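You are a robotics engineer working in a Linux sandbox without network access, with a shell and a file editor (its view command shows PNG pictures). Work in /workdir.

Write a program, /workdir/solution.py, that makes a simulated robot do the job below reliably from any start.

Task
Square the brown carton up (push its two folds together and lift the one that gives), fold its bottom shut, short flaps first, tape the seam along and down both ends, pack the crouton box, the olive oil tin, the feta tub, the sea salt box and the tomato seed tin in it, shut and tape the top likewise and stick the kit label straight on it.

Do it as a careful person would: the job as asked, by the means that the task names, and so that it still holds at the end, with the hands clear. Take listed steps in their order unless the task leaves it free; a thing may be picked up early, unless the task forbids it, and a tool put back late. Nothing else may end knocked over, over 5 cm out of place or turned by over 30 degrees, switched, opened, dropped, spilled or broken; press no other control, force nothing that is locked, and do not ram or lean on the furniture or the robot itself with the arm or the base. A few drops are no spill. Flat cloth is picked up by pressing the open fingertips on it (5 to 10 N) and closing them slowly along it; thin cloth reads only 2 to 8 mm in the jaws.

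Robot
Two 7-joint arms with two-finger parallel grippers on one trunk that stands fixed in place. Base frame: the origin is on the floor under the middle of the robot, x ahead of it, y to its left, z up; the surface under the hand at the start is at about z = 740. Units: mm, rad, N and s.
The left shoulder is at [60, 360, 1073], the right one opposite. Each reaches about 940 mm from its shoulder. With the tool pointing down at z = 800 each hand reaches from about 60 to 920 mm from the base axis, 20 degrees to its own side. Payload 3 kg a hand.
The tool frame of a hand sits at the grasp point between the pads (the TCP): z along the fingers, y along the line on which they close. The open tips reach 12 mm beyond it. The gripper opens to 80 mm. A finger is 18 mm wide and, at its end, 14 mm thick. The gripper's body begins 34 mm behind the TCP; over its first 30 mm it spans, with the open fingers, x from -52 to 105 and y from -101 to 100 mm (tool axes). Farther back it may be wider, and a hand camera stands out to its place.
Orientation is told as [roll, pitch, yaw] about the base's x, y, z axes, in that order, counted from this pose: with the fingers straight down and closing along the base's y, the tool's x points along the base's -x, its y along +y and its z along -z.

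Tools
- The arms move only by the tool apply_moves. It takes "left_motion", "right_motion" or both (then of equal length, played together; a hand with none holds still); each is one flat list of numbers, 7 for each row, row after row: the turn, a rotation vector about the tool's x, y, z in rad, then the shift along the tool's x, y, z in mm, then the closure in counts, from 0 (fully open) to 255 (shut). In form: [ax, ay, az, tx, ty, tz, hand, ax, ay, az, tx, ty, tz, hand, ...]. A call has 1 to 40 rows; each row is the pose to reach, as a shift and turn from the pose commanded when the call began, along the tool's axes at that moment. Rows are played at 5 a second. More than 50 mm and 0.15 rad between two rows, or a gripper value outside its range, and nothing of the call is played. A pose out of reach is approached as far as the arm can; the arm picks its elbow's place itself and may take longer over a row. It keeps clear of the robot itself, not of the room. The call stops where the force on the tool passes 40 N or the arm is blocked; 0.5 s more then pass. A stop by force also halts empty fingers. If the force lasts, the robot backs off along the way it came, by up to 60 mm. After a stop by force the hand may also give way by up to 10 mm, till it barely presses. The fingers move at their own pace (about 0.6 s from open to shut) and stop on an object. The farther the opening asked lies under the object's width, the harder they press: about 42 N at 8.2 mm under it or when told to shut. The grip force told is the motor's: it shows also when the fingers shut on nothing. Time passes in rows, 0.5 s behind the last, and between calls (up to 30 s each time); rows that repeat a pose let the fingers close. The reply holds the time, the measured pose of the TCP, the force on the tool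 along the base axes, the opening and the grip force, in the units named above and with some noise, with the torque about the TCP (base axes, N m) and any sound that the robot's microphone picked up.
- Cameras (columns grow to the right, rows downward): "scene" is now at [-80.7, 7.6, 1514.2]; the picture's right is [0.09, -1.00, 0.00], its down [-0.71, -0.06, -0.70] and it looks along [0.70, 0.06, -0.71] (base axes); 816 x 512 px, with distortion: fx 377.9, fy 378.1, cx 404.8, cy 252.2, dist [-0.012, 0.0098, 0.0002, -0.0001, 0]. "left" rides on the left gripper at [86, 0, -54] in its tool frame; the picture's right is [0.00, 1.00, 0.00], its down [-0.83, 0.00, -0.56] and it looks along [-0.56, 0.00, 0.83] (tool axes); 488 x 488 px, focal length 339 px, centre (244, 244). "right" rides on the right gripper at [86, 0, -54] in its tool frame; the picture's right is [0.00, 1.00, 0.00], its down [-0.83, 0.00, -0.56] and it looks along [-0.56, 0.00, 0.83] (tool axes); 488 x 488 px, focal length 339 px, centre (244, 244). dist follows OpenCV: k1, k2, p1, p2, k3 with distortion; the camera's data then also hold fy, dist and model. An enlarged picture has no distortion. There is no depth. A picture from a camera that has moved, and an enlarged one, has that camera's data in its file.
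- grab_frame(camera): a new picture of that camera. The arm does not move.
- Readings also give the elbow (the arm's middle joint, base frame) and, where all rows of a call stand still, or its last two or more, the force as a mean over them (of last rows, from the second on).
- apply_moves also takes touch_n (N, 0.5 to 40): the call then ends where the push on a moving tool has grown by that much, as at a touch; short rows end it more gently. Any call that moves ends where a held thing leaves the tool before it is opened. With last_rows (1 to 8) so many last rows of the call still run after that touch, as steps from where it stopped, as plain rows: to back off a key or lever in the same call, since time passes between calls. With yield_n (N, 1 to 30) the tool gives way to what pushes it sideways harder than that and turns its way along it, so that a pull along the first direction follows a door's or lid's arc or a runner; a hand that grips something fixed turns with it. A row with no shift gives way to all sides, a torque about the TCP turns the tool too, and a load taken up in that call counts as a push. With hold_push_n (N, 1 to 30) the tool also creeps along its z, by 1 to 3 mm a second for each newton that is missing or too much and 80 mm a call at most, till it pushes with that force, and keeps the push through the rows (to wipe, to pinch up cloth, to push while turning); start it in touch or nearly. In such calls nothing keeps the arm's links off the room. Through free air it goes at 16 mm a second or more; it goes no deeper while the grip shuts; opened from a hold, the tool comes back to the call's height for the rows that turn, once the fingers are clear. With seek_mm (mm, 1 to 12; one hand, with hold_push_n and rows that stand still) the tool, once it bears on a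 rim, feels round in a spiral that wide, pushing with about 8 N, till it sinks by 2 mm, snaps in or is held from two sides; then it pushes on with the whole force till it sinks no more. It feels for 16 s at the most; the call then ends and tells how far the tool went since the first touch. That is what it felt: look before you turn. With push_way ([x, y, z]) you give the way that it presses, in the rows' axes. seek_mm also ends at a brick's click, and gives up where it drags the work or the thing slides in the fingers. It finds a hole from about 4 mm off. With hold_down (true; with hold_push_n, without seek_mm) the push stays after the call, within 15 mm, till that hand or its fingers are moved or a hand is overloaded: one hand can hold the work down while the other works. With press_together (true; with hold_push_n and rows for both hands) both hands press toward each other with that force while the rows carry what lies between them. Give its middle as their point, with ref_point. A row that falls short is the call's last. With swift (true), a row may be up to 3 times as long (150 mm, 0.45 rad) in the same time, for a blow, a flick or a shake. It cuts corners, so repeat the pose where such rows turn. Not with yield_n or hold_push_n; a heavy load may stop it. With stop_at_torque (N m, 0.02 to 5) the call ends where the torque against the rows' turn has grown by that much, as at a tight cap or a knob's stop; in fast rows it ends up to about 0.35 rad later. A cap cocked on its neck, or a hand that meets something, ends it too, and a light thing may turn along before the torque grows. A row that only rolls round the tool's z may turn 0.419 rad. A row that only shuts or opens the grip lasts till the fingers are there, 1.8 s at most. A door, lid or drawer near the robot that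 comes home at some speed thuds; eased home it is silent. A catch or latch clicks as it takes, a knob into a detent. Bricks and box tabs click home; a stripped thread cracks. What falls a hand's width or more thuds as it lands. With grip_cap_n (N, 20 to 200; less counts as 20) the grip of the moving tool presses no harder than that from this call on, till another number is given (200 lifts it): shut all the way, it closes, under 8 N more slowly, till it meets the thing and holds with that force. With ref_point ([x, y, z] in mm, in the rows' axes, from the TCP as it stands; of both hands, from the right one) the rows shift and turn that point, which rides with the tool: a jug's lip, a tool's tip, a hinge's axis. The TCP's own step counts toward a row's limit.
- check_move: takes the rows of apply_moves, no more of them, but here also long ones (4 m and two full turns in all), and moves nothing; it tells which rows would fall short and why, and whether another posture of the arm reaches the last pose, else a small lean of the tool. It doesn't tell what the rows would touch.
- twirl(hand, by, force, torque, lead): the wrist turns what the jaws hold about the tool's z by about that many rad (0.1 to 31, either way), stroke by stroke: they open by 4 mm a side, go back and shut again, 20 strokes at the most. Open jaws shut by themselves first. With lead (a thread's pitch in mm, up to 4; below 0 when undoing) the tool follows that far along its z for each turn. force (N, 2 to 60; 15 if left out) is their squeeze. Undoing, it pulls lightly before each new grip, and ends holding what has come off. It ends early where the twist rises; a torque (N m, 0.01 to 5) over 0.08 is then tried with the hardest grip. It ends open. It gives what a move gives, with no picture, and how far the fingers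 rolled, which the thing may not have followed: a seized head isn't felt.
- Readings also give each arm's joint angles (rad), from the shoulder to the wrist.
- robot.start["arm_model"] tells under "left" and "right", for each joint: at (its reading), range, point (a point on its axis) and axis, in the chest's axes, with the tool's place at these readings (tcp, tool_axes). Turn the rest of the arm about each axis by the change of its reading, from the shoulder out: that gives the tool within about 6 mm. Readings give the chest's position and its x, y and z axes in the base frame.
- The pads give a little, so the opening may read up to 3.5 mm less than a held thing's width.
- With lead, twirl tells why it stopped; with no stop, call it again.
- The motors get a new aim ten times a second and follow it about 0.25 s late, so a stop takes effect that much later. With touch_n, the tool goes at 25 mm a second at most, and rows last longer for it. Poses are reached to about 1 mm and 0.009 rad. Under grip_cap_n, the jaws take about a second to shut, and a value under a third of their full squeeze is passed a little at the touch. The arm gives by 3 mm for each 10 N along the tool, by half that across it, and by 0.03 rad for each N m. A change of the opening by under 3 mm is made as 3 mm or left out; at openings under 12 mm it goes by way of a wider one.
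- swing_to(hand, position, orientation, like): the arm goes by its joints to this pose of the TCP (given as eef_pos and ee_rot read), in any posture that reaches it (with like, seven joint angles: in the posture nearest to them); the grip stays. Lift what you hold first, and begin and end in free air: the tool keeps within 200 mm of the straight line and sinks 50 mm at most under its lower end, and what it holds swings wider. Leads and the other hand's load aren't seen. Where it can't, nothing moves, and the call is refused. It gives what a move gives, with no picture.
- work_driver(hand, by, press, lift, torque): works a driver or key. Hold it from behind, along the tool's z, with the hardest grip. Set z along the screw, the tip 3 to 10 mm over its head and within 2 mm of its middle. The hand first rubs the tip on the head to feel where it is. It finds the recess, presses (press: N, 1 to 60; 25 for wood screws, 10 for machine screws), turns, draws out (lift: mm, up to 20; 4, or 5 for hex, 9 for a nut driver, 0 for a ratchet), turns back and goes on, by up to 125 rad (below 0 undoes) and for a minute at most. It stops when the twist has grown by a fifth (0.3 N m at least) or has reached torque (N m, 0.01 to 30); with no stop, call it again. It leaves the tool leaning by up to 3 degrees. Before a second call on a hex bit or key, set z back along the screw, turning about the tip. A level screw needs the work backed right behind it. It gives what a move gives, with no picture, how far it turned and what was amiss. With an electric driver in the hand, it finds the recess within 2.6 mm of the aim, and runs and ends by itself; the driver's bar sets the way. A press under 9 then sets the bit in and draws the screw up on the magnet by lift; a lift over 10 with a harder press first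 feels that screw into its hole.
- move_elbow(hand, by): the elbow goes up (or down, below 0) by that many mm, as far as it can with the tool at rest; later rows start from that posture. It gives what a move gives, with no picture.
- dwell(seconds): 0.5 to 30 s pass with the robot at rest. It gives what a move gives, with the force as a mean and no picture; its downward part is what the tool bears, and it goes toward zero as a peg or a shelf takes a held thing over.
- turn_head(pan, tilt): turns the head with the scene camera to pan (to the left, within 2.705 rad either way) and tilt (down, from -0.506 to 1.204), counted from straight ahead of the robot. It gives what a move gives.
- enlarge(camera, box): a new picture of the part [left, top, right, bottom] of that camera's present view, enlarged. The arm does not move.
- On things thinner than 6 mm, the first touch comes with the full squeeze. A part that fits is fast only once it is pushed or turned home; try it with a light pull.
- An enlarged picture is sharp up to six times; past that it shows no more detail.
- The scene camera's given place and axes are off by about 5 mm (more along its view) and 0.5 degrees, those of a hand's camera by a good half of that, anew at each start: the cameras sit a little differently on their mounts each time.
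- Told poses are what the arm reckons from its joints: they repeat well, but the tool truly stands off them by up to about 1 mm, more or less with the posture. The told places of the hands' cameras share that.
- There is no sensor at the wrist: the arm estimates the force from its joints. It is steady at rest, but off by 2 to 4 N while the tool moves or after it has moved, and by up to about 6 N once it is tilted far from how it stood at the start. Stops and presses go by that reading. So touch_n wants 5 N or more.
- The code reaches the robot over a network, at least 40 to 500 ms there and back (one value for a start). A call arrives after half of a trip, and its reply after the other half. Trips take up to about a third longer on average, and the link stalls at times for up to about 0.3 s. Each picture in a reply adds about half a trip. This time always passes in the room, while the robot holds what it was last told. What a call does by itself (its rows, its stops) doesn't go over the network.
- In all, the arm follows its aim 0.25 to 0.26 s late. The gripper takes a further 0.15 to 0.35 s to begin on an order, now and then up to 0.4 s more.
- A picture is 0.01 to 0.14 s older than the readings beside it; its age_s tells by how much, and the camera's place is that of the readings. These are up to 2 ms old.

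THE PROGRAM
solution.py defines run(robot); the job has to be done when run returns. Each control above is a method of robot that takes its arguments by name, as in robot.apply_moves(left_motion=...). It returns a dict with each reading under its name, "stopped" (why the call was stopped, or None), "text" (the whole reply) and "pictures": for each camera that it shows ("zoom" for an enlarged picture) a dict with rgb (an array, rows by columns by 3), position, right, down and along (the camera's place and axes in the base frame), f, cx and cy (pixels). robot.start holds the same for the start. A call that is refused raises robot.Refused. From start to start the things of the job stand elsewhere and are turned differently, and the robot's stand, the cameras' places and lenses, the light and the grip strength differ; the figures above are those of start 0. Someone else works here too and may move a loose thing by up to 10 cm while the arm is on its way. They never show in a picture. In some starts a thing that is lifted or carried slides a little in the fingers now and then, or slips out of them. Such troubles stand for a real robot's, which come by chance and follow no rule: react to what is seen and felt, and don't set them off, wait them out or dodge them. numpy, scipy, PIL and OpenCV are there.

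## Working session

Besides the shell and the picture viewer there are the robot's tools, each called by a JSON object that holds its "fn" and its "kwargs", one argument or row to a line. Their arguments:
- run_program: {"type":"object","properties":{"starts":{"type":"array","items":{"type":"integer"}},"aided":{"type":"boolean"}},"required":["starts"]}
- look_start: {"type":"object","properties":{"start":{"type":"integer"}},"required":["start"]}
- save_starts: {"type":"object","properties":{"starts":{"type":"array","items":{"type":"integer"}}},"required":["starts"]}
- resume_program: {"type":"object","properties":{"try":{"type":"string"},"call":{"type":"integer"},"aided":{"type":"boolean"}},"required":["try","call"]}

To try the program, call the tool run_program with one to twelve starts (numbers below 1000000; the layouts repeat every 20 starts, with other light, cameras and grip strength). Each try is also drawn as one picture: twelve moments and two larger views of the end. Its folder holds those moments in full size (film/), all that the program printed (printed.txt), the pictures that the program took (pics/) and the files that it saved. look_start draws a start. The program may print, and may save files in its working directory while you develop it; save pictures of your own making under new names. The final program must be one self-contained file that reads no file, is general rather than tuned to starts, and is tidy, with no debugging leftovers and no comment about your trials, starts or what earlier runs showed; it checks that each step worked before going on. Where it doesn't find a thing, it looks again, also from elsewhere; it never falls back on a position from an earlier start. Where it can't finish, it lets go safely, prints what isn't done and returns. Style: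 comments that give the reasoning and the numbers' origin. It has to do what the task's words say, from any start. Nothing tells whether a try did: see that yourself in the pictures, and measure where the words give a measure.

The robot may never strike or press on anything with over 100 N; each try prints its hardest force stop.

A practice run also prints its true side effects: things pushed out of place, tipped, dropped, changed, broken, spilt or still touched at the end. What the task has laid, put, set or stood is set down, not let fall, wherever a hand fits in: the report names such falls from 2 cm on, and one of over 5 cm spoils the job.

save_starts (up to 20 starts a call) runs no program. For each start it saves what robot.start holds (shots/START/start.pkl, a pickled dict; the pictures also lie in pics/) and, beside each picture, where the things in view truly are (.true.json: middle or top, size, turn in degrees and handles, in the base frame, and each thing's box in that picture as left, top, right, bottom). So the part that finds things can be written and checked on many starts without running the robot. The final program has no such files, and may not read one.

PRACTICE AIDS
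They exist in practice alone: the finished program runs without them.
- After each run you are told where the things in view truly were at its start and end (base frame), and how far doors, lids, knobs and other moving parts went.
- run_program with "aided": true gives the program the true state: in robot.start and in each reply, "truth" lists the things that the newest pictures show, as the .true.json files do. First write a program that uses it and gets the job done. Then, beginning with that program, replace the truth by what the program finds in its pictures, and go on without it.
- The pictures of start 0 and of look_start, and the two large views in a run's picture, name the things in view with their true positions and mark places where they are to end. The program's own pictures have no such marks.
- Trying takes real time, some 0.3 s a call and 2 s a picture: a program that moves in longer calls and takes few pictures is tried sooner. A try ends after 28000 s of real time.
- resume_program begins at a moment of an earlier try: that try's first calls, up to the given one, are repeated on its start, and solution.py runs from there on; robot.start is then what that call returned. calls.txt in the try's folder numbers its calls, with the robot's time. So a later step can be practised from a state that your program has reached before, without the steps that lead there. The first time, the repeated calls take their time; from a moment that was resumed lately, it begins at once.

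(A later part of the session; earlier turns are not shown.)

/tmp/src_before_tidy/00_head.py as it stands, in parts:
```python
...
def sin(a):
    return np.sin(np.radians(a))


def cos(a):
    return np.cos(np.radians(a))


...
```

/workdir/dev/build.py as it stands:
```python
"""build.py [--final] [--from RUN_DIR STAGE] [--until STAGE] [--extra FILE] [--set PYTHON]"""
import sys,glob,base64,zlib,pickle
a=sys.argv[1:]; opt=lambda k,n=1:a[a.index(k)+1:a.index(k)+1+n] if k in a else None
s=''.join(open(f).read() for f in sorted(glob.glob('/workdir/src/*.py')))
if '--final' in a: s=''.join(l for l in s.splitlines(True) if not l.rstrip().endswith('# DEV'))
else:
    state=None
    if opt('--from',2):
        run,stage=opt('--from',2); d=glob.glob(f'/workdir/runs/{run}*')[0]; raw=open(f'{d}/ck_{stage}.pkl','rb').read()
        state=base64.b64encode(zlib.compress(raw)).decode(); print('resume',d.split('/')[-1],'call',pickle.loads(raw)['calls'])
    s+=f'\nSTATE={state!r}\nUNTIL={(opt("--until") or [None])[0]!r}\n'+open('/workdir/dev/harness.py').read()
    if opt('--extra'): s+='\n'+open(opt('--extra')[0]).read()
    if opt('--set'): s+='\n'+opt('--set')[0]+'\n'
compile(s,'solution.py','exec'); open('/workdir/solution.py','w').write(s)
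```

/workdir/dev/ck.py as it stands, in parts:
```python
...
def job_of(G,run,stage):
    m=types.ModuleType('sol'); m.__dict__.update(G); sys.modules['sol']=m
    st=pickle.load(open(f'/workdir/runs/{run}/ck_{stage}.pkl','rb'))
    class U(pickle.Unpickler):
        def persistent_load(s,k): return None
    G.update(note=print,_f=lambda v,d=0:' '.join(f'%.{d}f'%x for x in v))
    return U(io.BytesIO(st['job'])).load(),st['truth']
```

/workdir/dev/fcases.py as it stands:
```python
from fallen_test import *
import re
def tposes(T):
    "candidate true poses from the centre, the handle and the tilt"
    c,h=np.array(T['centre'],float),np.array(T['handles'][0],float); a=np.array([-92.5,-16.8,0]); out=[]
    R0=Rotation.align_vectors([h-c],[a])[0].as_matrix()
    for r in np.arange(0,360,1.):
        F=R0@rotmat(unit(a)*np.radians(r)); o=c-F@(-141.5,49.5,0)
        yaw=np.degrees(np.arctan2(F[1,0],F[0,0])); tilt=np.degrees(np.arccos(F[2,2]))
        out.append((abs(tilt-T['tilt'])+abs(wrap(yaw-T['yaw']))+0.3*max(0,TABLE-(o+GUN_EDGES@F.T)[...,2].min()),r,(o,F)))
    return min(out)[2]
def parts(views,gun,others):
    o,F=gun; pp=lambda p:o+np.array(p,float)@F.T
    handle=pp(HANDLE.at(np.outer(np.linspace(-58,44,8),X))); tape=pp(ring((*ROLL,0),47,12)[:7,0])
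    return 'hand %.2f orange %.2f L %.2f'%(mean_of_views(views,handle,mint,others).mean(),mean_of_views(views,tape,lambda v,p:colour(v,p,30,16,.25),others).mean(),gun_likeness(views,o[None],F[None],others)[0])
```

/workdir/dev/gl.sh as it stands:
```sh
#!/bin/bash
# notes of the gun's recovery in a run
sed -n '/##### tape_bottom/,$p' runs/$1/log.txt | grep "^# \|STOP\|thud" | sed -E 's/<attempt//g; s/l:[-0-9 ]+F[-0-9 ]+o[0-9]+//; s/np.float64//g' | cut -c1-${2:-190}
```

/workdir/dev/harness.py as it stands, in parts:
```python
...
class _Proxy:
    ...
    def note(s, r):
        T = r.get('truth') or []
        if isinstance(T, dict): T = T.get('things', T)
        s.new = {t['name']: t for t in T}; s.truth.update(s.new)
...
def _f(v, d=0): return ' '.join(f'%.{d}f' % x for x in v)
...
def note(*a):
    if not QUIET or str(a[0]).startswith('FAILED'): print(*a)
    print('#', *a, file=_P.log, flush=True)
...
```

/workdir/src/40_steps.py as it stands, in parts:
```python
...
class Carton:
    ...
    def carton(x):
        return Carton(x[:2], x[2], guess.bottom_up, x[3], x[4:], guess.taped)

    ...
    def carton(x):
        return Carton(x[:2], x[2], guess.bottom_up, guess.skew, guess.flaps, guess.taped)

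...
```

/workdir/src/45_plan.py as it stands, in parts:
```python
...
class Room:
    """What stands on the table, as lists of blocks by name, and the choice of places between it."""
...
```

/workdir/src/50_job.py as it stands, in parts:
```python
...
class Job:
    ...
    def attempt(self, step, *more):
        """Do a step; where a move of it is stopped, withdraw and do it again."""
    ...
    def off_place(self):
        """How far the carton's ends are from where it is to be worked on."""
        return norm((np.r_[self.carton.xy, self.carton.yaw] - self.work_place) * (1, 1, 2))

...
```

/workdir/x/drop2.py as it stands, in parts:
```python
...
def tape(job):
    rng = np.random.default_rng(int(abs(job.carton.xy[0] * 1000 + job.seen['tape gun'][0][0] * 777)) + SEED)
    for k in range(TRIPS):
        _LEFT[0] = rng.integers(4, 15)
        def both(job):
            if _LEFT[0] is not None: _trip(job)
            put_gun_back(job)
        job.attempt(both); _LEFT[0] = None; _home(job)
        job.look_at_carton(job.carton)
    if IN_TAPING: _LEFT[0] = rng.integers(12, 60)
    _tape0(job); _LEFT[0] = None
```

```bash
cd /workdir && cat > /tmp/t12.py <<'E'
from fcases import *
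import os
for f in sorted(glob.glob(f'/workdir/runs/*/ck_tape_top.pkl')):
    run=f.split('/')[-2]; out=[]
    for st in ('pack','shut_top','tape_top'):
        try: job,_=job_of(G,run,st); out.append(round(job.off_place()))
        except Exception as e: out.append(-1)
    if out[-1]>19: print(run,out,job.work_place,job.carton.xy.round(),round(job.carton.yaw),'DONE' if 'stick_label' in open(f'/workdir/runs/{run}/log.txt').read() else '')
E
./py /tmp/t12.py; sed -n 50,127p src/70_pack.py
```

```text
075_start5 [39, 39, 42] [550.  40.  10.] [553.  82.] 12 
076_start3 [40, 40, 37] [570.   0.  20.] [573. -35.] 27 DONE
076_start5 [40, 40, 41] [550.  40.  10.] [551.  81.] 11 DONE
076_start8 [25, 25, 28] [570. -60.  15.] [594. -54.] 21 DONE
076_start9 [40, 41, 44] [590.  80.  20.] [593. 124.] 21 DONE
077_start11 [28, 28, 28] [550. -60.  15.] [534. -56.] 27 DONE
077_start12 [48, 48, 53] [570. -40.  15.] [611. -15.] 26 DONE
077_start6 [86, 84, 88] [610. -60.  20.] [550.   3.] 27 DONE
080_start14 [87, 85, 88] [530. -80.  25.] [589. -15.] 28 DONE
080_start17 [90, 91, 89] [590.  20.  15.] [633. -57.] 21 DONE
081_start21 [34, 34, 33] [570.  60.  15.] [553.  43.] 26 DONE
081_start27 [108, 108, 111] [590.  20.  25.] [552. 125.] 27 DONE
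081_start33 [80, 78, 81] [530. -80.  30.] [529.   1.] 27 DONE
081_start36 [23, 23, 24] [590. -20.  25.] [613. -18.] 22 DONE
081_start38 [27, 27, 28] [610.   0.  25.] [593.  22.] 27 DONE
081_start39 [41, 41, 42] [590.  40.  25.] [632.  41.] 26 DONE
082_start20 [21, 21, 21] [590.   0.  25.] [610.   3.] 21 DONE
082_start25 [22, 22, 20] [550.  80.  20.] [532.  83.] 17 DONE
082_start26 [102, 102, 100] [550.  40.  30.] [613. -35.] 21 DONE
082_start28 [79, 79, 85] [550. -80.  35.] [595. -13.] 23 DONE
082_start29 [40, 40, 45] [570.  60.  25.] [574. 105.] 27 DONE
082_start32 [22, 22, 24] [590. -20.  25.] [614. -15.] 26 
    views = [job.eyes.hand(hand)]
    job.arms.move(25, **{hand: looks[1:]})
    job.see_carton([hand])
    c, views = job.carton, views + job.views[:1]
    walls = [standing(np.multiply(out, (SHORT / 2 + 60, LONG / 2 + 60)), 0, (*(420 - 300 * np.abs(out)), 185))
             for out in ((1, 0), (-1, 0), (0, 1), (0, -1))]  # thick, to shut out all that lies round the carton
    others = [c.box(b) for b in walls + list(job.packed.values())]
    box = find_good(name, views, near(c.xy, 150), others, FLOOR - 2)
    if box:
        job.packed[name] = Box((box.centre - np.r_[c.xy, 0]) @ c.frame, c.frame.T @ box.axes, 2 * box.half)
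    t = _P.truth[name]; note('packed', name, name in job.packed and _f([*job.packed[name].centre, job.packed[name].yaw(), 2 * job.packed[name].half[2]]), 'true', _f((np.array(t['centre']) - c.origin * (1, 1, 0)) @ c.frame), round(t['yaw'] - c.yaw), t['tilt'])  # DEV
    return name in job.packed


def push_to_end(job, hand, end, box):
    """The hand is too long to reach the ends; but jaws that open behind a thing push it there."""
    arms, c = job.arms, job.carton
    width, over = 2 * box.half[1], top_of(box) + 20
    arms.move(20, **{hand: [c.inside(0, over + 20, arms.aim[hand][2])]})
    arms.jaws(cap=200, **{hand: 0})
    arms.move(**{hand: [c.inside(-end * 26, over, 0, -end * 10)]})
    if arms.move(touch=9, **{hand: [c.inside(-end * 26, LOWEST, 0, -end * 10)]}):
        # There is no room behind it, so the fingertips draw it along by its top.
        arms.move(6, **{hand: [shifted(arms.aim[hand], c.frame @ (0, end * y, -2)) for y in (0, 35)]})
    else:
        last = end * (LONG / 2 - 4 - width - 54)  # a finger's outer face is 54 from the middle of the open jaws
        spreading = [c.inside(last * u, LOWEST, 80 * u) for u in np.linspace(0, 1, 12)]
        arms.move(6, **{hand: [c.inside(0, LOWEST, 0)] + spreading})
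        arms.move(6, **{hand: [c.inside(0, LOWEST + 5, 60)]})


def lower_in(job, hand, end):
    """Set the thing down in the middle, on what lies there, or a little toward an end. Returns its block."""
    arms, held = job.arms, job.grip[hand]
    floor = max([FLOOR - CARD * (end == 0)] + [top_of(b) for b in job.packed.values()
                                              if b.distance(np.array([26, end * 20, b.centre[2]])) < 12])
    level = max(LOWEST, floor + held.centre[2] + held.half[2])
    c = job.come_to_carton(lambda c: {hand: c.reaching_in(level, end)})
    arms.move(25, **{hand: [c.inside(0, TABLE + 180, 0)]})
    # Its fingers may have let the thing slide down, so the hand feels for the floor.
    if not arms.move(touch=9, **{hand: [c.inside(0, level + 24, 0), c.inside(end * 20, level + 10, 0, end * 9)]}):
        arms.move(CREEP, touch=7, **{hand: [c.inside(end * 20, level, 0, end * 9)]})
    note('lowered', 'level %.1f' % level, _f(arms.pose(hand)[0], 1), _f(arms.force(hand) @ c.frame), _f(arms.joints(hand), 1))  # DEV
    if arms.pose(hand)[0][2] > level + 19:
        raise Stopped('something is in the way in the carton')
    job.let_go(hand, 2 * held.half[1] + 12)
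    return standing((26, end * 28), 0, 2 * held.half, floor)


def put_in(job, name, end):
    """Pack one of the goods, unless it is there already, and see that it lies where it should."""
    def settle(box):
        if end:
            push_to_end(job, hand, end, box)
        arms.move(20, **{hand: [job.carton.inside(0, z, arms.aim[hand][2]) for z in (top_of(box) + 30, CARRY_LEVEL)]})
        if not see_packed(job, name, hand):
            raise Stopped(f'the {name} is not in the carton')

    arms, hand = job.arms, hand_for(job.seen[name])
    job.stand_by(*[h for h in HANDS if h != hand and abs(arms.aim[h][0][1]) < 400])
    lost = name not in job.room.things and name not in job.held.values()
    if not (lost and see_packed(job, name, hand)):
        hand = pick(job, name)
        settle(lower_in(job, hand, end))
    for _ in range(3 * abs(end)):
        if (end * job.packed[name].corners()[:, 1]).min() < 50:  # the open jaws will need that room in the middle
            job.go(**{hand: job.carton.reaching_in(LOWEST, end)})
            settle(job.packed[name])
    if top_of(job.packed[name]) > RIM:
        raise Unfinished(f'the {name} stands too high in the carton')


def pack(job):
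    """The two long things go to the ends; the other three are stacked between them, 90 mm high."""
    for name, end in zip(GOODS, (1, -1, 0, 0, 0)):
        if name not in job.packed:
            job.attempt(put_in, name, end)
    job.look_at_carton(job.carton)
```

```bash
cd /workdir && cp x/drop2.py x/drop3.py && ./py - <<'E'
s=open('/workdir/x/drop3.py').read()
s=s.replace('''    if IN_TAPING: _LEFT''','''    if SHOVE:
        goal = job.work_place.copy(); a = rng.uniform(0, 360)
        job.work_place = goal + (max(-30, 45 * cos(a)), 45 * sin(a), rng.uniform(-10, 10)); note('#### shove', _f(job.work_place))
        job.attempt(slide_back); job.work_place = goal
    if IN_TAPING: _LEFT''').replace('for k in range(TRIPS):','for k in range(TRIPS[not job.carton.bottom_up]):')
open('/workdir/x/drop3.py','w').write(s)
E
./py dev/build.py --extra x/drop3.py --set "SEED=2;TRIPS=(1,1);IN_TAPING=0;SHOVE=1"
```

```text
(no output)
```

{"fn": "run_program", "kwargs": {
  "starts": [1,11,13,6],
  "aided": true
}}

```text
start 1: the program ran to its end; ended at 2200 s after 1271 calls; force stops 1, the hardest at 40 N; side effects: none; picture: runs/109_start1/film.png
truly, at the start (base frame, mm): brown carton middle [510.0, 135.0, 742.0], turned -79.0 degrees; crouton box middle [337.0, 300.0, 760.0], turned -90.0 degrees; brown carton inside top [467.0, 127.0, 828.0], turned -79.0 degrees; olive oil tin middle [407.0, 422.0, 756.0], turned 167.0 degrees; feta tub middle [436.0, 326.0, 758.0], turned 173.0 degrees; sea salt box middle [517.0, 467.0, 756.0], turned 128.0 degrees; tomato seed tin middle [409.0, -481.0, 751.0], turned 133.0 degrees; kit label middle [630.0, 371.0, 815.0], turned -110.0 degrees; brown carton back wall middle [543.0, -31.0, 752.0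], turned to 178.0 degrees (shut 90.0, open 0.0); brown carton back bottom flap middle [451.0, -50.0, 752.0], turned to 0.0 degrees (shut 90.0, open 0.0); brown carton back top flap middle [635.0, -13.0, 752.0], turned to 0.0 degrees (shut 90.0, open 0.0); brown carton front bottom flap middle [418.0, 117.0, 742.0], turned to 0.0 degrees (shut 90.0, open 0.0); brown carton left wall middle [504.0, 170.0, 749.0], turned to 2.0 degrees (shut 90.0, open 0.0); brown carton front top flap middle [602.0, 153.0, 742.0], turned to 0.0 degrees (shut 90.0, open 0.0); brown carton left bottom flap middle [415.0, 152.0, 749.0], turned to 0.0 degrees (shut 90.0, open 0.0); brown carton left top flap middle [592.0, 187.0, 749.0], turned to 0.0 degrees (shut 90.0, open 0.0)
truly, at the end (base frame, mm): brown carton middle [635.0, 19.0, 792.0], turned -66.0 degrees; kit label middle [521.0, -40.0, 845.0], turned -156.0 degrees; planter pot middle [469.0, -595.0, 769.0], turned -90.0 degrees; folded green t-shirt middle [466.0, 685.0, 771.0], turned -89.0 degrees; planter pot middle [469.0, -681.0, 769.0], turned -90.0 degrees; chive seedling middle [594.0, -608.0, 794.0], turned -90.0 degrees; folded green t-shirt middle [469.0, 690.0, 750.0], turned -91.0 degrees; basil seedling middle [594.0, -680.0, 791.0], turned -90.0 degrees; planter pot middle [469.0, -767.0, 769.0], turned -90.0 degrees; purple basil seedling middle [594.0, -752.0, 791.0], turned -90.0 degrees; seedling holder middle [594.0, -680.0, 754.0], turned -90.0 degrees; green tape gun middle [466.0, -283.0, 769.0], turned 5.0 degrees
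truly, parts that move: brown carton back wall turns from 90 (shut) to 0 (open) degrees: 178 at the start, 45 to 178 on the way, 90.1 at the end; brown carton back bottom flap turns from 90 (shut) to 0 (open) degrees: 0 at the start, -0.2 to 90.3 on the way, 90 at the end; brown carton back top flap turns from 90 (shut) to 0 (open) degrees: 0 at the start, 0 to 90.3 on the way, 90.1 at the end; brown carton front bottom flap turns from 90 (shut) to 0 (open) degrees: 0 at the start, -0.1 to 90.3 on the way, 90 at the end; brown carton left wall turns from 90 (shut) to 0 (open) degrees: 2 at the start, 2 to 135 on the way, 89.9 at the end; brown carton front top flap turns from 90 (shut) to 0 (open) degrees: 0 at the start, -1.5 to 90.3 on the way, 90.1 at the end; brown carton left bottom flap turns from 90 (shut) to 0 (open) degrees: 0 at the start, 0 to 99.4 on the way, 89.7 at the end; brown carton left top flap turns from 90 (shut) to 0 (open) degrees: 0 at the start, 0 to 101.9 on the way, 89.9 at the end
ALL DONE
calls 1256 refused 15 t 2199.9 wall 1806

start 11: the program ran to its end; ended at 2109 s after 1328 calls; force stops 5, the hardest at 40 N; side effects: none; picture: runs/109_start11/film.png
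truly, at the start (base frame, mm): brown carton middle [419.0, 105.0, 742.0], turned -90.0 degrees; crouton box middle [413.0, 291.0, 760.0], turned 168.0 degrees; brown carton inside top [374.0, 105.0, 828.0], turned -90.0 degrees; olive oil tin middle [321.0, 483.0, 756.0], turned -131.0 degrees; feta tub middle [496.0, 473.0, 758.0], turned -54.0 degrees; sea salt box middle [609.0, 171.0, 756.0], turned 27.0 degrees; tomato seed tin middle [381.0, -463.0, 751.0], turned 57.0 degrees; kit label middle [554.0, 350.0, 815.0], turned -90.0 degrees; label feeder middle [580.0, 350.0, 777.0], turned -90.0 degrees; leaflet middle [793.0, -10.0, 873.0], turned -90.0 degrees; folded green t-shirt middle [416.0, 685.0, 771.0], turned -89.0 degrees; folded green t-shirt middle [419.0, 689.0, 750.0], turned -91.0 degrees; brown carton back top flap middle [513.0, -65.0, 752.0], turned to 0.0 degrees (shut 90.0, open 0.0); brown carton front top flap middle [513.0, 105.0, 742.0], turned to 0.0 degrees (shut 90.0, open 0.0); brown carton left top flap middle [509.0, 140.0, 749.0], turned to 0.0 degrees (shut 90.0, open 0.0); brown carton left wall middle [419.0, 140.0, 749.0], turned to 2.0 degrees (shut 90.0, open 0.0)
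truly, at the end (base frame, mm): brown carton middle [610.0, 1.0, 792.0], turned -65.0 degrees; kit label middle [497.0, -55.0, 845.0], turned -155.0 degrees; planter pot middle [419.0, -595.0, 769.0], turned -90.0 degrees; chive seedling middle [544.0, -608.0, 794.0], turned -90.0 degrees; folded green t-shirt middle [416.0, 685.0, 771.0], turned -89.0 degrees; planter pot middle [419.0, -681.0, 769.0], turned -90.0 degrees; basil seedling middle [544.0, -680.0, 791.0], turned -90.0 degrees; folded green t-shirt middle [419.0, 689.0, 750.0], turned -91.0 degrees; planter pot middle [419.0, -767.0, 769.0], turned -90.0 degrees; purple basil seedling middle [544.0, -752.0, 791.0], turned -90.0 degrees; seedling holder middle [544.0, -680.0, 754.0], turned -90.0 degrees; green tape gun middle [449.0, -306.0, 769.0], turned 2.0 degrees; label feeder middle [579.0, 350.0, 777.0], turned -90.0 degrees
truly, parts that move: brown carton back top flap turns from 90 (shut) to 0 (open) degrees: 0 at the start, -0.1 to 90.3 on the way, 90.1 at the end; brown carton front top flap turns from 90 (shut) to 0 (open) degrees: 0 at the start, -1.8 to 90.3 on the way, 90.1 at the end; brown carton left top flap turns from 90 (shut) to 0 (open) degrees: 0 at the start, 0 to 99.8 on the way, 89.9 at the end; brown carton left wall turns from 90 (shut) to 0 (open) degrees: 2 at the start, 2 to 135 on the way, 90 at the end; brown carton left bottom flap turns from 90 (shut) to 0 (open) degrees: 0 at the start, -0.2 to 101.7 on the way, 89.7 at the end; brown carton front bottom flap turns from 90 (shut) to 0 (open) degrees: 0 at the start, -0.2 to 90.3 on the way, 90 at the end; brown carton right wall turns from 90 (shut) to 0 (open) degrees: 2 at the start, 2 to 135 on the way, 90 at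 the end; brown carton right top flap turns from 90 (shut) to 0 (open) degrees: -0 at the start, -0 to 99.9 on the way, 89.9 at the end
ALL DONE
calls 1289 refused 39 t 2108.8 wall 1819

start 13: the program ran to its end; ended at 522 s after 291 calls; force stops 0; side effects: none; picture: runs/109_start13/film.png
truly, at the start (base frame, mm): brown carton middle [469.0, 5.0, 742.0], turned -90.0 degrees; crouton box middle [374.0, 187.0, 760.0], turned 36.0 degrees; brown carton inside top [424.0, 5.0, 828.0], turned -90.0 degrees; olive oil tin middle [361.0, 344.0, 756.0], turned -58.0 degrees; feta tub middle [463.0, 369.0, 758.0], turned -172.0 degrees; sea salt box middle [513.0, 194.0, 756.0], turned 99.0 degrees; tomato seed tin middle [400.0, -553.0, 751.0], turned 172.0 degrees; kit label middle [604.0, 250.0, 815.0], turned -90.0 degrees; label feeder middle [630.0, 250.0, 777.0], turned -90.0 degrees; brown carton back wall middle [469.0, -165.0, 752.0], turned to 178.0 degrees (shut 90.0, open 0.0); brown carton left wall middle [469.0, 40.0, 749.0], turned to 2.0 degrees (shut 90.0, open 0.0); brown carton back top flap middle [563.0, -165.0, 752.0], turned to 0.0 degrees (shut 90.0, open 0.0); brown carton front top flap middle [563.0, 5.0, 742.0], turned to 0.0 degrees (shut 90.0, open 0.0); brown carton back bottom flap middle [375.0, -165.0, 752.0], turned to 0.0 degrees (shut 90.0, open 0.0); brown carton left top flap middle [559.0, 40.0, 749.0], turned to 0.0 degrees (shut 90.0, open 0.0); brown carton front bottom flap middle [375.0, 5.0, 742.0], turned to 0.0 degrees (shut 90.0, open 0.0)
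truly, at the end (base frame, mm): brown carton middle [471.0, -57.0, 876.0], turned -64.0 degrees; crouton box middle [620.0, 400.0, 760.0], turned 66.0 degrees; olive oil tin middle [361.0, 344.0, 756.0], turned -58.0 degrees; feta tub middle [463.0, 369.0, 758.0], turned -172.0 degrees; sea salt box middle [513.0, 194.0, 756.0], turned 99.0 degrees; tomato seed tin middle [400.0, -553.0, 751.0], turned 172.0 degrees; kit label middle [604.0, 250.0, 815.0], turned -90.0 degrees; green tape gun middle [927.0, -414.0, 767.0], turned -107.0 degrees; folded green t-shirt middle [466.0, 585.0, 771.0], turned -89.0 degrees; folded green t-shirt middle [469.0, 590.0, 750.0], turned -91.0 degrees; leaflet middle [843.0, -110.0, 873.0], turned -90.0 degrees; brown carton right bottom flap middle [584.0, -90.0, 925.0], turned to 87.3 degrees (shut 90.0, open 0.0)
truly, parts that move: brown carton back wall turns from 90 (shut) to 0 (open) degrees: 178 at the start, 45 to 178 on the way, 90.5 at the end; brown carton left wall turns from 90 (shut) to 0 (open) degrees: 2 at the start, 2 to 135 on the way, 89.5 at the end; brown carton back top flap turns from 90 (shut) to 0 (open) degrees: 0 at the start, 0 to 0.1 on the way, 0.1 at the end; brown carton front top flap turns from 90 (shut) to 0 (open) degrees: 0 at the start, -1.8 to 0 on the way, -0.2 at the end; brown carton back bottom flap turns from 90 (shut) to 0 (open) degrees: 0 at the start, 0 to 90.3 on the way, 45.5 at the end; brown carton left top flap turns from 90 (shut) to 0 (open) degrees: 0 at the start, 0 to 0 on the way, 0 at the end; brown carton front bottom flap turns from 90 (shut) to 0 (open) degrees: 0 at the start, -0.4 to 90.3 on the way, 52.3 at the end; brown carton right wall turns from 90 (shut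) to 0 (open) degrees: 2 at the start, 2 to 135 on the way, 89.5 at the end
FAILED in tape_bottom call 290 Unfinished('no posture of the right arm fits') ['attempt:1876', 'tape:3093', 'attempt:1880']
calls 291 refused 0 t 521.2 wall 543

start 6: the program ran to its end; ended at 2025 s after 1181 calls; force stops 0; side effects: none; picture: runs/109_start6/film.png
truly, at the start (base frame, mm): brown carton middle [439.0, 71.0, 742.0], turned -76.0 degrees; crouton box middle [488.0, 268.0, 760.0], turned 18.0 degrees; brown carton inside top [395.0, 61.0, 828.0], turned -76.0 degrees; olive oil tin middle [455.0, 385.0, 756.0], turned 98.0 degrees; feta tub middle [560.0, 428.0, 758.0], turned 161.0 degrees; sea salt box middle [661.0, 156.0, 756.0], turned -101.0 degrees; tomato seed tin middle [422.0, -479.0, 751.0], turned -116.0 degrees; kit label middle [695.0, 320.0, 815.0], turned -115.0 degrees; brown carton back top flap middle [570.0, -72.0, 752.0], turned to 0.0 degrees (shut 90.0, open 0.0); brown carton back wall middle [478.0, -94.0, 752.0], turned to 178.0 degrees (shut 90.0, open 0.0); brown carton back bottom flap middle [387.0, -116.0, 752.0], turned to 0.0 degrees (shut 90.0, open 0.0); brown carton front top flap middle [530.0, 93.0, 742.0], turned to 0.0 degrees (shut 90.0, open 0.0); green tape gun middle [564.0, -299.0, 769.0], turned -20.0 degrees; brown carton left top flap middle [518.0, 126.0, 749.0], turned to 0.0 degrees (shut 90.0, open 0.0); brown carton left wall middle [430.0, 105.0, 749.0], turned to 2.0 degrees (shut 90.0, open 0.0); folded green t-shirt middle [516.0, 635.0, 771.0], turned -89.0 degrees
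truly, at the end (base frame, mm): brown carton middle [510.0, -88.0, 876.0], turned -70.0 degrees; crouton box middle [544.0, 325.0, 760.0], turned 168.0 degrees; olive oil tin middle [455.0, 385.0, 756.0], turned 98.0 degrees; feta tub middle [560.0, 428.0, 758.0], turned 161.0 degrees; sea salt box middle [661.0, 156.0, 756.0], turned -101.0 degrees; kit label middle [695.0, 320.0, 815.0], turned -115.0 degrees; green tape gun middle [566.0, -300.0, 769.0], turned -20.0 degrees; brown carton right wall middle [632.0, -173.0, 876.0], turned to 90.2 degrees (shut 90.0, open 0.0); brown carton right bottom flap middle [618.0, -133.0, 925.0], turned to 87.5 degrees (shut 90.0, open 0.0); brown carton front bottom flap middle [541.0, -77.0, 954.0], turned to 51.0 degrees (shut 90.0, open 0.0); brown carton front top flap middle [511.0, -88.0, 783.0], turned to 1.3 degrees (shut 90.0, open 0.0); brown carton right top flap middle [632.0, -173.0, 787.0], turned to -0.0 degrees (shut 90.0, open 0.0); brown carton back bottom flap middle [644.0, -39.0, 957.0], turned to 46.1 degrees (shut 90.0, open 0.0); brown carton left bottom flap middle [565.0, 16.0, 925.0], turned to 87.2 degrees (shut 90.0, open 0.0); brown carton back wall middle [673.0, -29.0, 876.0], turned to 89.8 degrees (shut 90.0, open 0.0); brown carton left wall middle [550.0, 56.0, 876.0], turned to 90.2 degrees (shut 90.0, open 0.0)
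truly, parts that move: brown carton back top flap turns from 90 (shut) to 0 (open) degrees: 0 at the start, 0 to 2.5 on the way, 1.1 at the end; brown carton back wall turns from 90 (shut) to 0 (open) degrees: 178 at the start, 45 to 178 on the way, 89.8 at the end; brown carton back bottom flap turns from 90 (shut) to 0 (open) degrees: 0 at the start, -0.3 to 90.3 on the way, 46.1 at the end; brown carton front top flap turns from 90 (shut) to 0 (open) degrees: 0 at the start, -1.6 to 1.3 on the way, 1.3 at the end; brown carton left top flap turns from 90 (shut) to 0 (open) degrees: 0 at the start, 0 to 0 on the way, 0 at the end; brown carton left wall turns from 90 (shut) to 0 (open) degrees: 2 at the start, 2 to 135 on the way, 90.2 at the end; brown carton right bottom flap turns from 90 (shut) to 0 (open) degrees: -0 at the start, -0 to 100.5 on the way, 87.5 at the end; brown carton right wall turns from 90 (shut) to 0 (open) degrees: 2 at the start, 2 to 135 on the way, 90.2 at the end
FAILED in tape_bottom call 1176 Unfinished('cannot pick up the tape gun') ['attempt:1876', 'tape:3100', 'tape:2694', 'attempt:1876', 'lay_tape:2612', 'take_gun:2554']
calls 1177 refused 4 t 2024.2 wall 1706
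```

```bash
cd /workdir; f() { dev/gl.sh $1 ${2:-160} | grep -v "^# carton\|_take<\|^# wall\|^# held\|^# corner\|^# top\|^# end\|^# gun off\|^# gun grip\|^# packed\|^# lowered" | sed -E "s/\['both.*'(take_gun|put_gun_back):[0-9]+', /[/"; }; echo == 13; f 109_start13 | tail -14; echo == 6; f 109_start6 | cut -c1-140 | head -48
```

```text
== 13
# carry gun right 2 []
# drag gun 908 -446 811 110 0 0
# AGAIN both no posture of the right arm fits ['drag_gun:2536', 'go:1895', 'travel:530']
# gun 929 -414 767 178 -3 -107 true [927.0, -414.0, 767.0] -107.0 176
# carry gun right 2 []
# carry gun right 2 []
# drag gun 908 -446 811 110 0 0
# AGAIN both no posture of the right arm fits ['drag_gun:2536', 'go:1895', 'travel:530']
# gun 929 -414 767 178 -3 -107 true [927.0, -414.0, 767.0] -107.0 176
# carry gun right 2 []
# carry gun right 2 []
# drag gun 908 -446 811 110 0 0
# AGAIN both no posture of the right arm fits ['drag_gun:2536', 'go:1895', 'travel:530']
# FAILED in tape_bottom call 290 Unfinished('no posture of the right arm fits') ['attempt:1876', 'tape:3093', 'attempt:1880']
== 6
# gun 563 -300 769 0 0 -20 true [564.0, -299.0, 769.0] -20.0 0
# #### drop
# AGAIN both (right hand): the held thing left the tool ['both:3091', '_trip:3080', 'go:1895', 'travel:546', 'move:448']
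# glimpse 745 -441 788 0.68
# gun 730 -420 790 -90 -21 104 true [731.0, -420.0, 789.0] 104.0 90
# carry gun right 3 [(0, '474 -286 -20', set()), (0, '474 -286 -20', set()), (0, '474 -286 -20', set()), (0, '474 -286 -20', set())]
# refit gun q0.54
# glimpse 534 -331 786 0.34
# gun 537 -318 768 1 -1 -26 true [538.0, -318.0, 769.0] -25.0 0
# #### home 1 0 0 -20.0 0
# #### shove 577 -65 20
# slide back 570 -15 28 577 -65 20 [((-0.14), 0, -12), ((0.39), 0, -35), ((0.39), 180, 12), ((0.4), 180, 35), ((0.4), 180, 55)]
# gun 564 -300 769 0 0 -20 true [565.0, -300.0, 769.0] -20.0 0
# carry gun right 0 [(9, '444 -286 -20', set()), (9, '444 -286 -20', set()), (0, '474 -286 -20', set()), (0, '474 -286 -20', set())]
# glimpse 515 -277 817 0.43
# gun 569 -301 768 1 -1 -20 true [569.0, -300.0, 769.0] -20.0 0
# carry gun right 0 [(0, '474 -286 -20', set()), (0, '474 -286 -20', set())]
# glimpse 552 -319 799 0.43
# gun 566 -300 768 1 -1 -20 true [566.0, -299.0, 769.0] -20.0 0
# carry gun right 0 [(9, '444 -286 -20', set()), (9, '444 -286 -20', set()), (0, '474 -286 -20', set()), (0, '474 -286 -20', set())]
# glimpse 552 -319 799 0.44
# gun 566 -301 768 0 -1 -20 true [566.0, -300.0, 769.0] -20.0 0
# carry gun right 0 [(9, '444 -286 -20', set()), (9, '444 -286 -20', set()), (0, '474 -286 -20', set()), (0, '474 -286 -20', set())]
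# glimpse 573 -309 772 0.44
# gun 565 -301 768 1 -1 -20 true [565.0, -300.0, 769.0] -20.0 0
# carry gun right 0 [(9, '444 -286 -20', set()), (9, '444 -286 -20', set()), (0, '474 -286 -20', set()), (0, '474 -286 -20', set())]
578 move<carry_gun<take_gun<lay_tape<tape<tape t995.7  r:484 -289 775 F -1 1 -2 o22 STOP stopped in row 6 (right hand): the force on the too
# glimpse 515 -277 817 0.45
# gun 566 -301 768 1 -1 -20 true [566.0, -300.0, 769.0] -20.0 0
# carry gun right 0 [(9, '444 -286 -20', set()), (9, '444 -286 -20', set()), (0, '474 -286 -20', set()), (0, '474 -286 -20', set())]
# glimpse 581 -318 782 0.47
# gun 564 -301 768 1 -1 -20 true [564.0, -299.0, 769.0] -20.0 0
# carry gun right 0 [(9, '444 -286 -20', set()), (9, '444 -286 -20', set()), (0, '474 -286 -20', set()), (0, '474 -286 -20', set())]
# glimpse 515 -277 817 0.43
# gun 566 -302 768 1 -1 -20 true [566.0, -301.0, 769.0] -20.0 0
# carry gun right 0 [(9, '444 -286 -20', set()), (9, '444 -286 -20', set()), (0, '474 -286 -20', set()), (0, '474 -286 -20', set())]
# glimpse 552 -319 799 0.43
# gun 565 -303 768 1 -1 -20 true [565.0, -302.0, 769.0] -20.0 0
# carry gun right 0 [(9, '444 -286 -20', set()), (9, '444 -286 -20', set()), (0, '474 -286 -20', set()), (0, '474 -286 -20', set())]
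# glimpse 589 -318 790 0.43
# gun 565 -299 768 1 -1 -20 true [565.0, -298.0, 769.0] -20.0 0
# carry gun right 0 [(9, '444 -286 -20', set()), (9, '444 -286 -20', set()), (0, '474 -286 -20', set()), (0, '474 -286 -20', set())]
# glimpse 552 -319 799 0.44
# gun 565 -302 768 0 -1 -20 true [565.0, -301.0, 769.0] -20.0 0
# carry gun right 0 [(9, '444 -286 -20', set()), (9, '444 -286 -20', set()), (0, '474 -286 -20', set()), (0, '474 -286 -20', set())]
# glimpse 552 -319 799 0.43
# gun 567 -302 768 1 -1 -20 true [567.0, -301.0, 769.0] -20.0 0
# carry gun right 0 [(9, '444 -286 -20', set()), (9, '444 -286 -20', set()), (0, '474 -286 -20', set()), (0, '474 -286 -20', set())]
```

```bash
cd /workdir && for s in 1 11; do echo == $s; grep "slide back\|AGAIN\|#### \|missed" runs/109_start$s/log.txt | cut -c1-175; grep STOP runs/109_start$s/log.txt | grep -v "left the tool\|as much as" | sed -E 's/<attempt//g' | cut -c1-200; done
```

```text
== 1
##### survey
##### square_up
##### stand_square
##### shut_bottom
##### tape_bottom
# #### drop
# AGAIN both (right hand): the held thing left the tool ['both:3091', '_trip:3080', 'go:1895', 'travel:541', '<genexpr>:541', 'swing:517']
# AGAIN both (right hand): the held thing left the tool ['both:3092', 'put_gun_back:2560', 'take_gun:2548', 'grasp_gun:2423', 'nudge:481', 'move:448']
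# #### home 3 2 0 5.0 0
# #### shove 525 -58 22
# slide back 551 -16 21 525 -58 22 [(np.float64(-0.02), 0, -12), (np.float64(0.39), 0, -35), (np.float64(0.4), 180, 12), (np.float64(0.4), 180, 35), (np.float64(0.4), 180, 55)
##### turn_upright
##### stand_again
##### pack
# AGAIN put_in (left hand): the held thing left the tool ['put_in:2812', 'pick:2123', 'lift:493', 'ease:487', 'move:448']
# AGAIN put_in the crouton box is not in the carton ['put_in:2817', 'settle:2806']
# AGAIN put_in (left hand): the held thing left the tool ['put_in:2813', 'lower_in:2787', 'come_to_carton:1989', 'go:1895', 'travel:541', '<genexpr>:541', 'swing:517']
##### shut_top
##### tape_top
# #### drop
# AGAIN both (right hand): the held thing left the tool ['both:3091', '_trip:3080', 'go:1895', 'travel:546', 'move:448']
# #### home 2 1 0 6.0 0
# #### shove 520 4 32
# slide back 551 -14 26 520 4 32 [(np.float64(0.02), 0, -12), (np.float64(0.23), 0, -35), (np.float64(0.01), 180, 12), (np.float64(0.18), 180, 35), (np.float64(0.39), 180, 55)
# slide back 535 14 32 550 -20 25 [(np.float64(-0.11), 0, -12), (np.float64(0.19), 0, -35), (np.float64(-0.11), 180, 12), (np.float64(0.12), 180, 35), (np.float64(0.38), 180, 
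# AGAIN lay_tape the carton does not stay in its place ['lay_tape:2618']
##### stick_label
849 move<press<drag<drag_gun<take_gun<put_gun_back<both<tape t1513.6 l:380 540 1100 F 3 -0 1 o80 r:744 -228 812 F 0 -1 2 o12 STOP stopped in row 2 (right hand): the force on the tool passed its limit 
== 11
##### survey
##### square_up
##### stand_square
##### shut_bottom
##### tape_bottom
# #### drop
# AGAIN both (right hand): the held thing left the tool ['both:3091', '_trip:3081', 'move:448']
# #### home 3 1 0 2.0 0
# #### shove 574 -27 22
# slide back 530 -15 27 574 -27 22 [(np.float64(0.12), 0, -12), (np.float64(0.37), 0, -35), (np.float64(0.12), 180, 12), (np.float64(0.37), 180, 35), (np.float64(0.4), 180, 55
# slide back 564 -32 22 530 -20 25 [(np.float64(0.32), 0, -12), (np.float64(0.4), 0, -35), (np.float64(0.32), 180, 12), (np.float64(0.4), 180, 35), (np.float64(0.4), 180, 55)]
# AGAIN lay_tape the carton does not stay in its place ['lay_tape:2618']
##### turn_upright
##### stand_again
##### pack
##### shut_top
##### tape_top
# #### drop
# AGAIN both (right hand): the held thing left the tool ['both:3091', '_trip:3080', 'go:1895', 'travel:541', '<genexpr>:541', 'swing:517']
# #### home 1 -1 0 2.0 0
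# #### shove 500 -15 27
# slide back 529 -29 24 500 -15 27 [(np.float64(-0.09), 0, -12), (np.float64(0.2), 0, -35), (np.float64(-0.1), 180, 12), (np.float64(0.14), 180, 35), (np.float64(0.38), 180, 5
# slide back 518 -7 27 530 -40 25 [(np.float64(-0.08), 0, -12), (np.float64(0.19), 0, -35), (np.float64(-0.08), 180, 12), (np.float64(0.12), 180, 35), (np.float64(0.39), 180, 
# AGAIN lay_tape the carton does not stay in its place ['lay_tape:2618']
##### stick_label
522 move<press<drag<draw_out<pick<set_aside<clear_for<turn_upright t885.4 l:611 171 785 F 1 -0 1 o12 r:379 -540 1100 F -0 0 -1 o80 STOP stopped in row 2 (left hand): the force on the tool passed its l
523 move<press<drag<draw_out<pick<set_aside<clear_for<turn_upright t886.6 l:611 172 786 F 1 1 1 o12 r:379 -540 1100 F -1 0 -1 o80 STOP stopped in row 2 (left hand): the force on the tool passed its li
524 move<press<drag<draw_out<pick<set_aside<clear_for<turn_upright t888.1 l:611 172 786 F 1 0 2 o12 r:379 -540 1100 F -1 1 -1 o80 STOP stopped in row 2 (left hand): the force on the tool passed its li
525 move<press<drag<draw_out<pick<set_aside<clear_for<turn_upright t889.2 l:611 173 786 F 0 1 2 o12 r:379 -540 1100 F -1 1 -1 o80 STOP stopped in row 2 (left hand): the force on the tool passed its li
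526 move<press<drag<draw_out<pick<set_aside<clear_for<turn_upright t890.5 l:611 173 786 F -0 1 2 o11 r:379 -540 1100 F -1 1 -1 o80 STOP stopped in row 2 (left hand): the force on the tool passed its l
```

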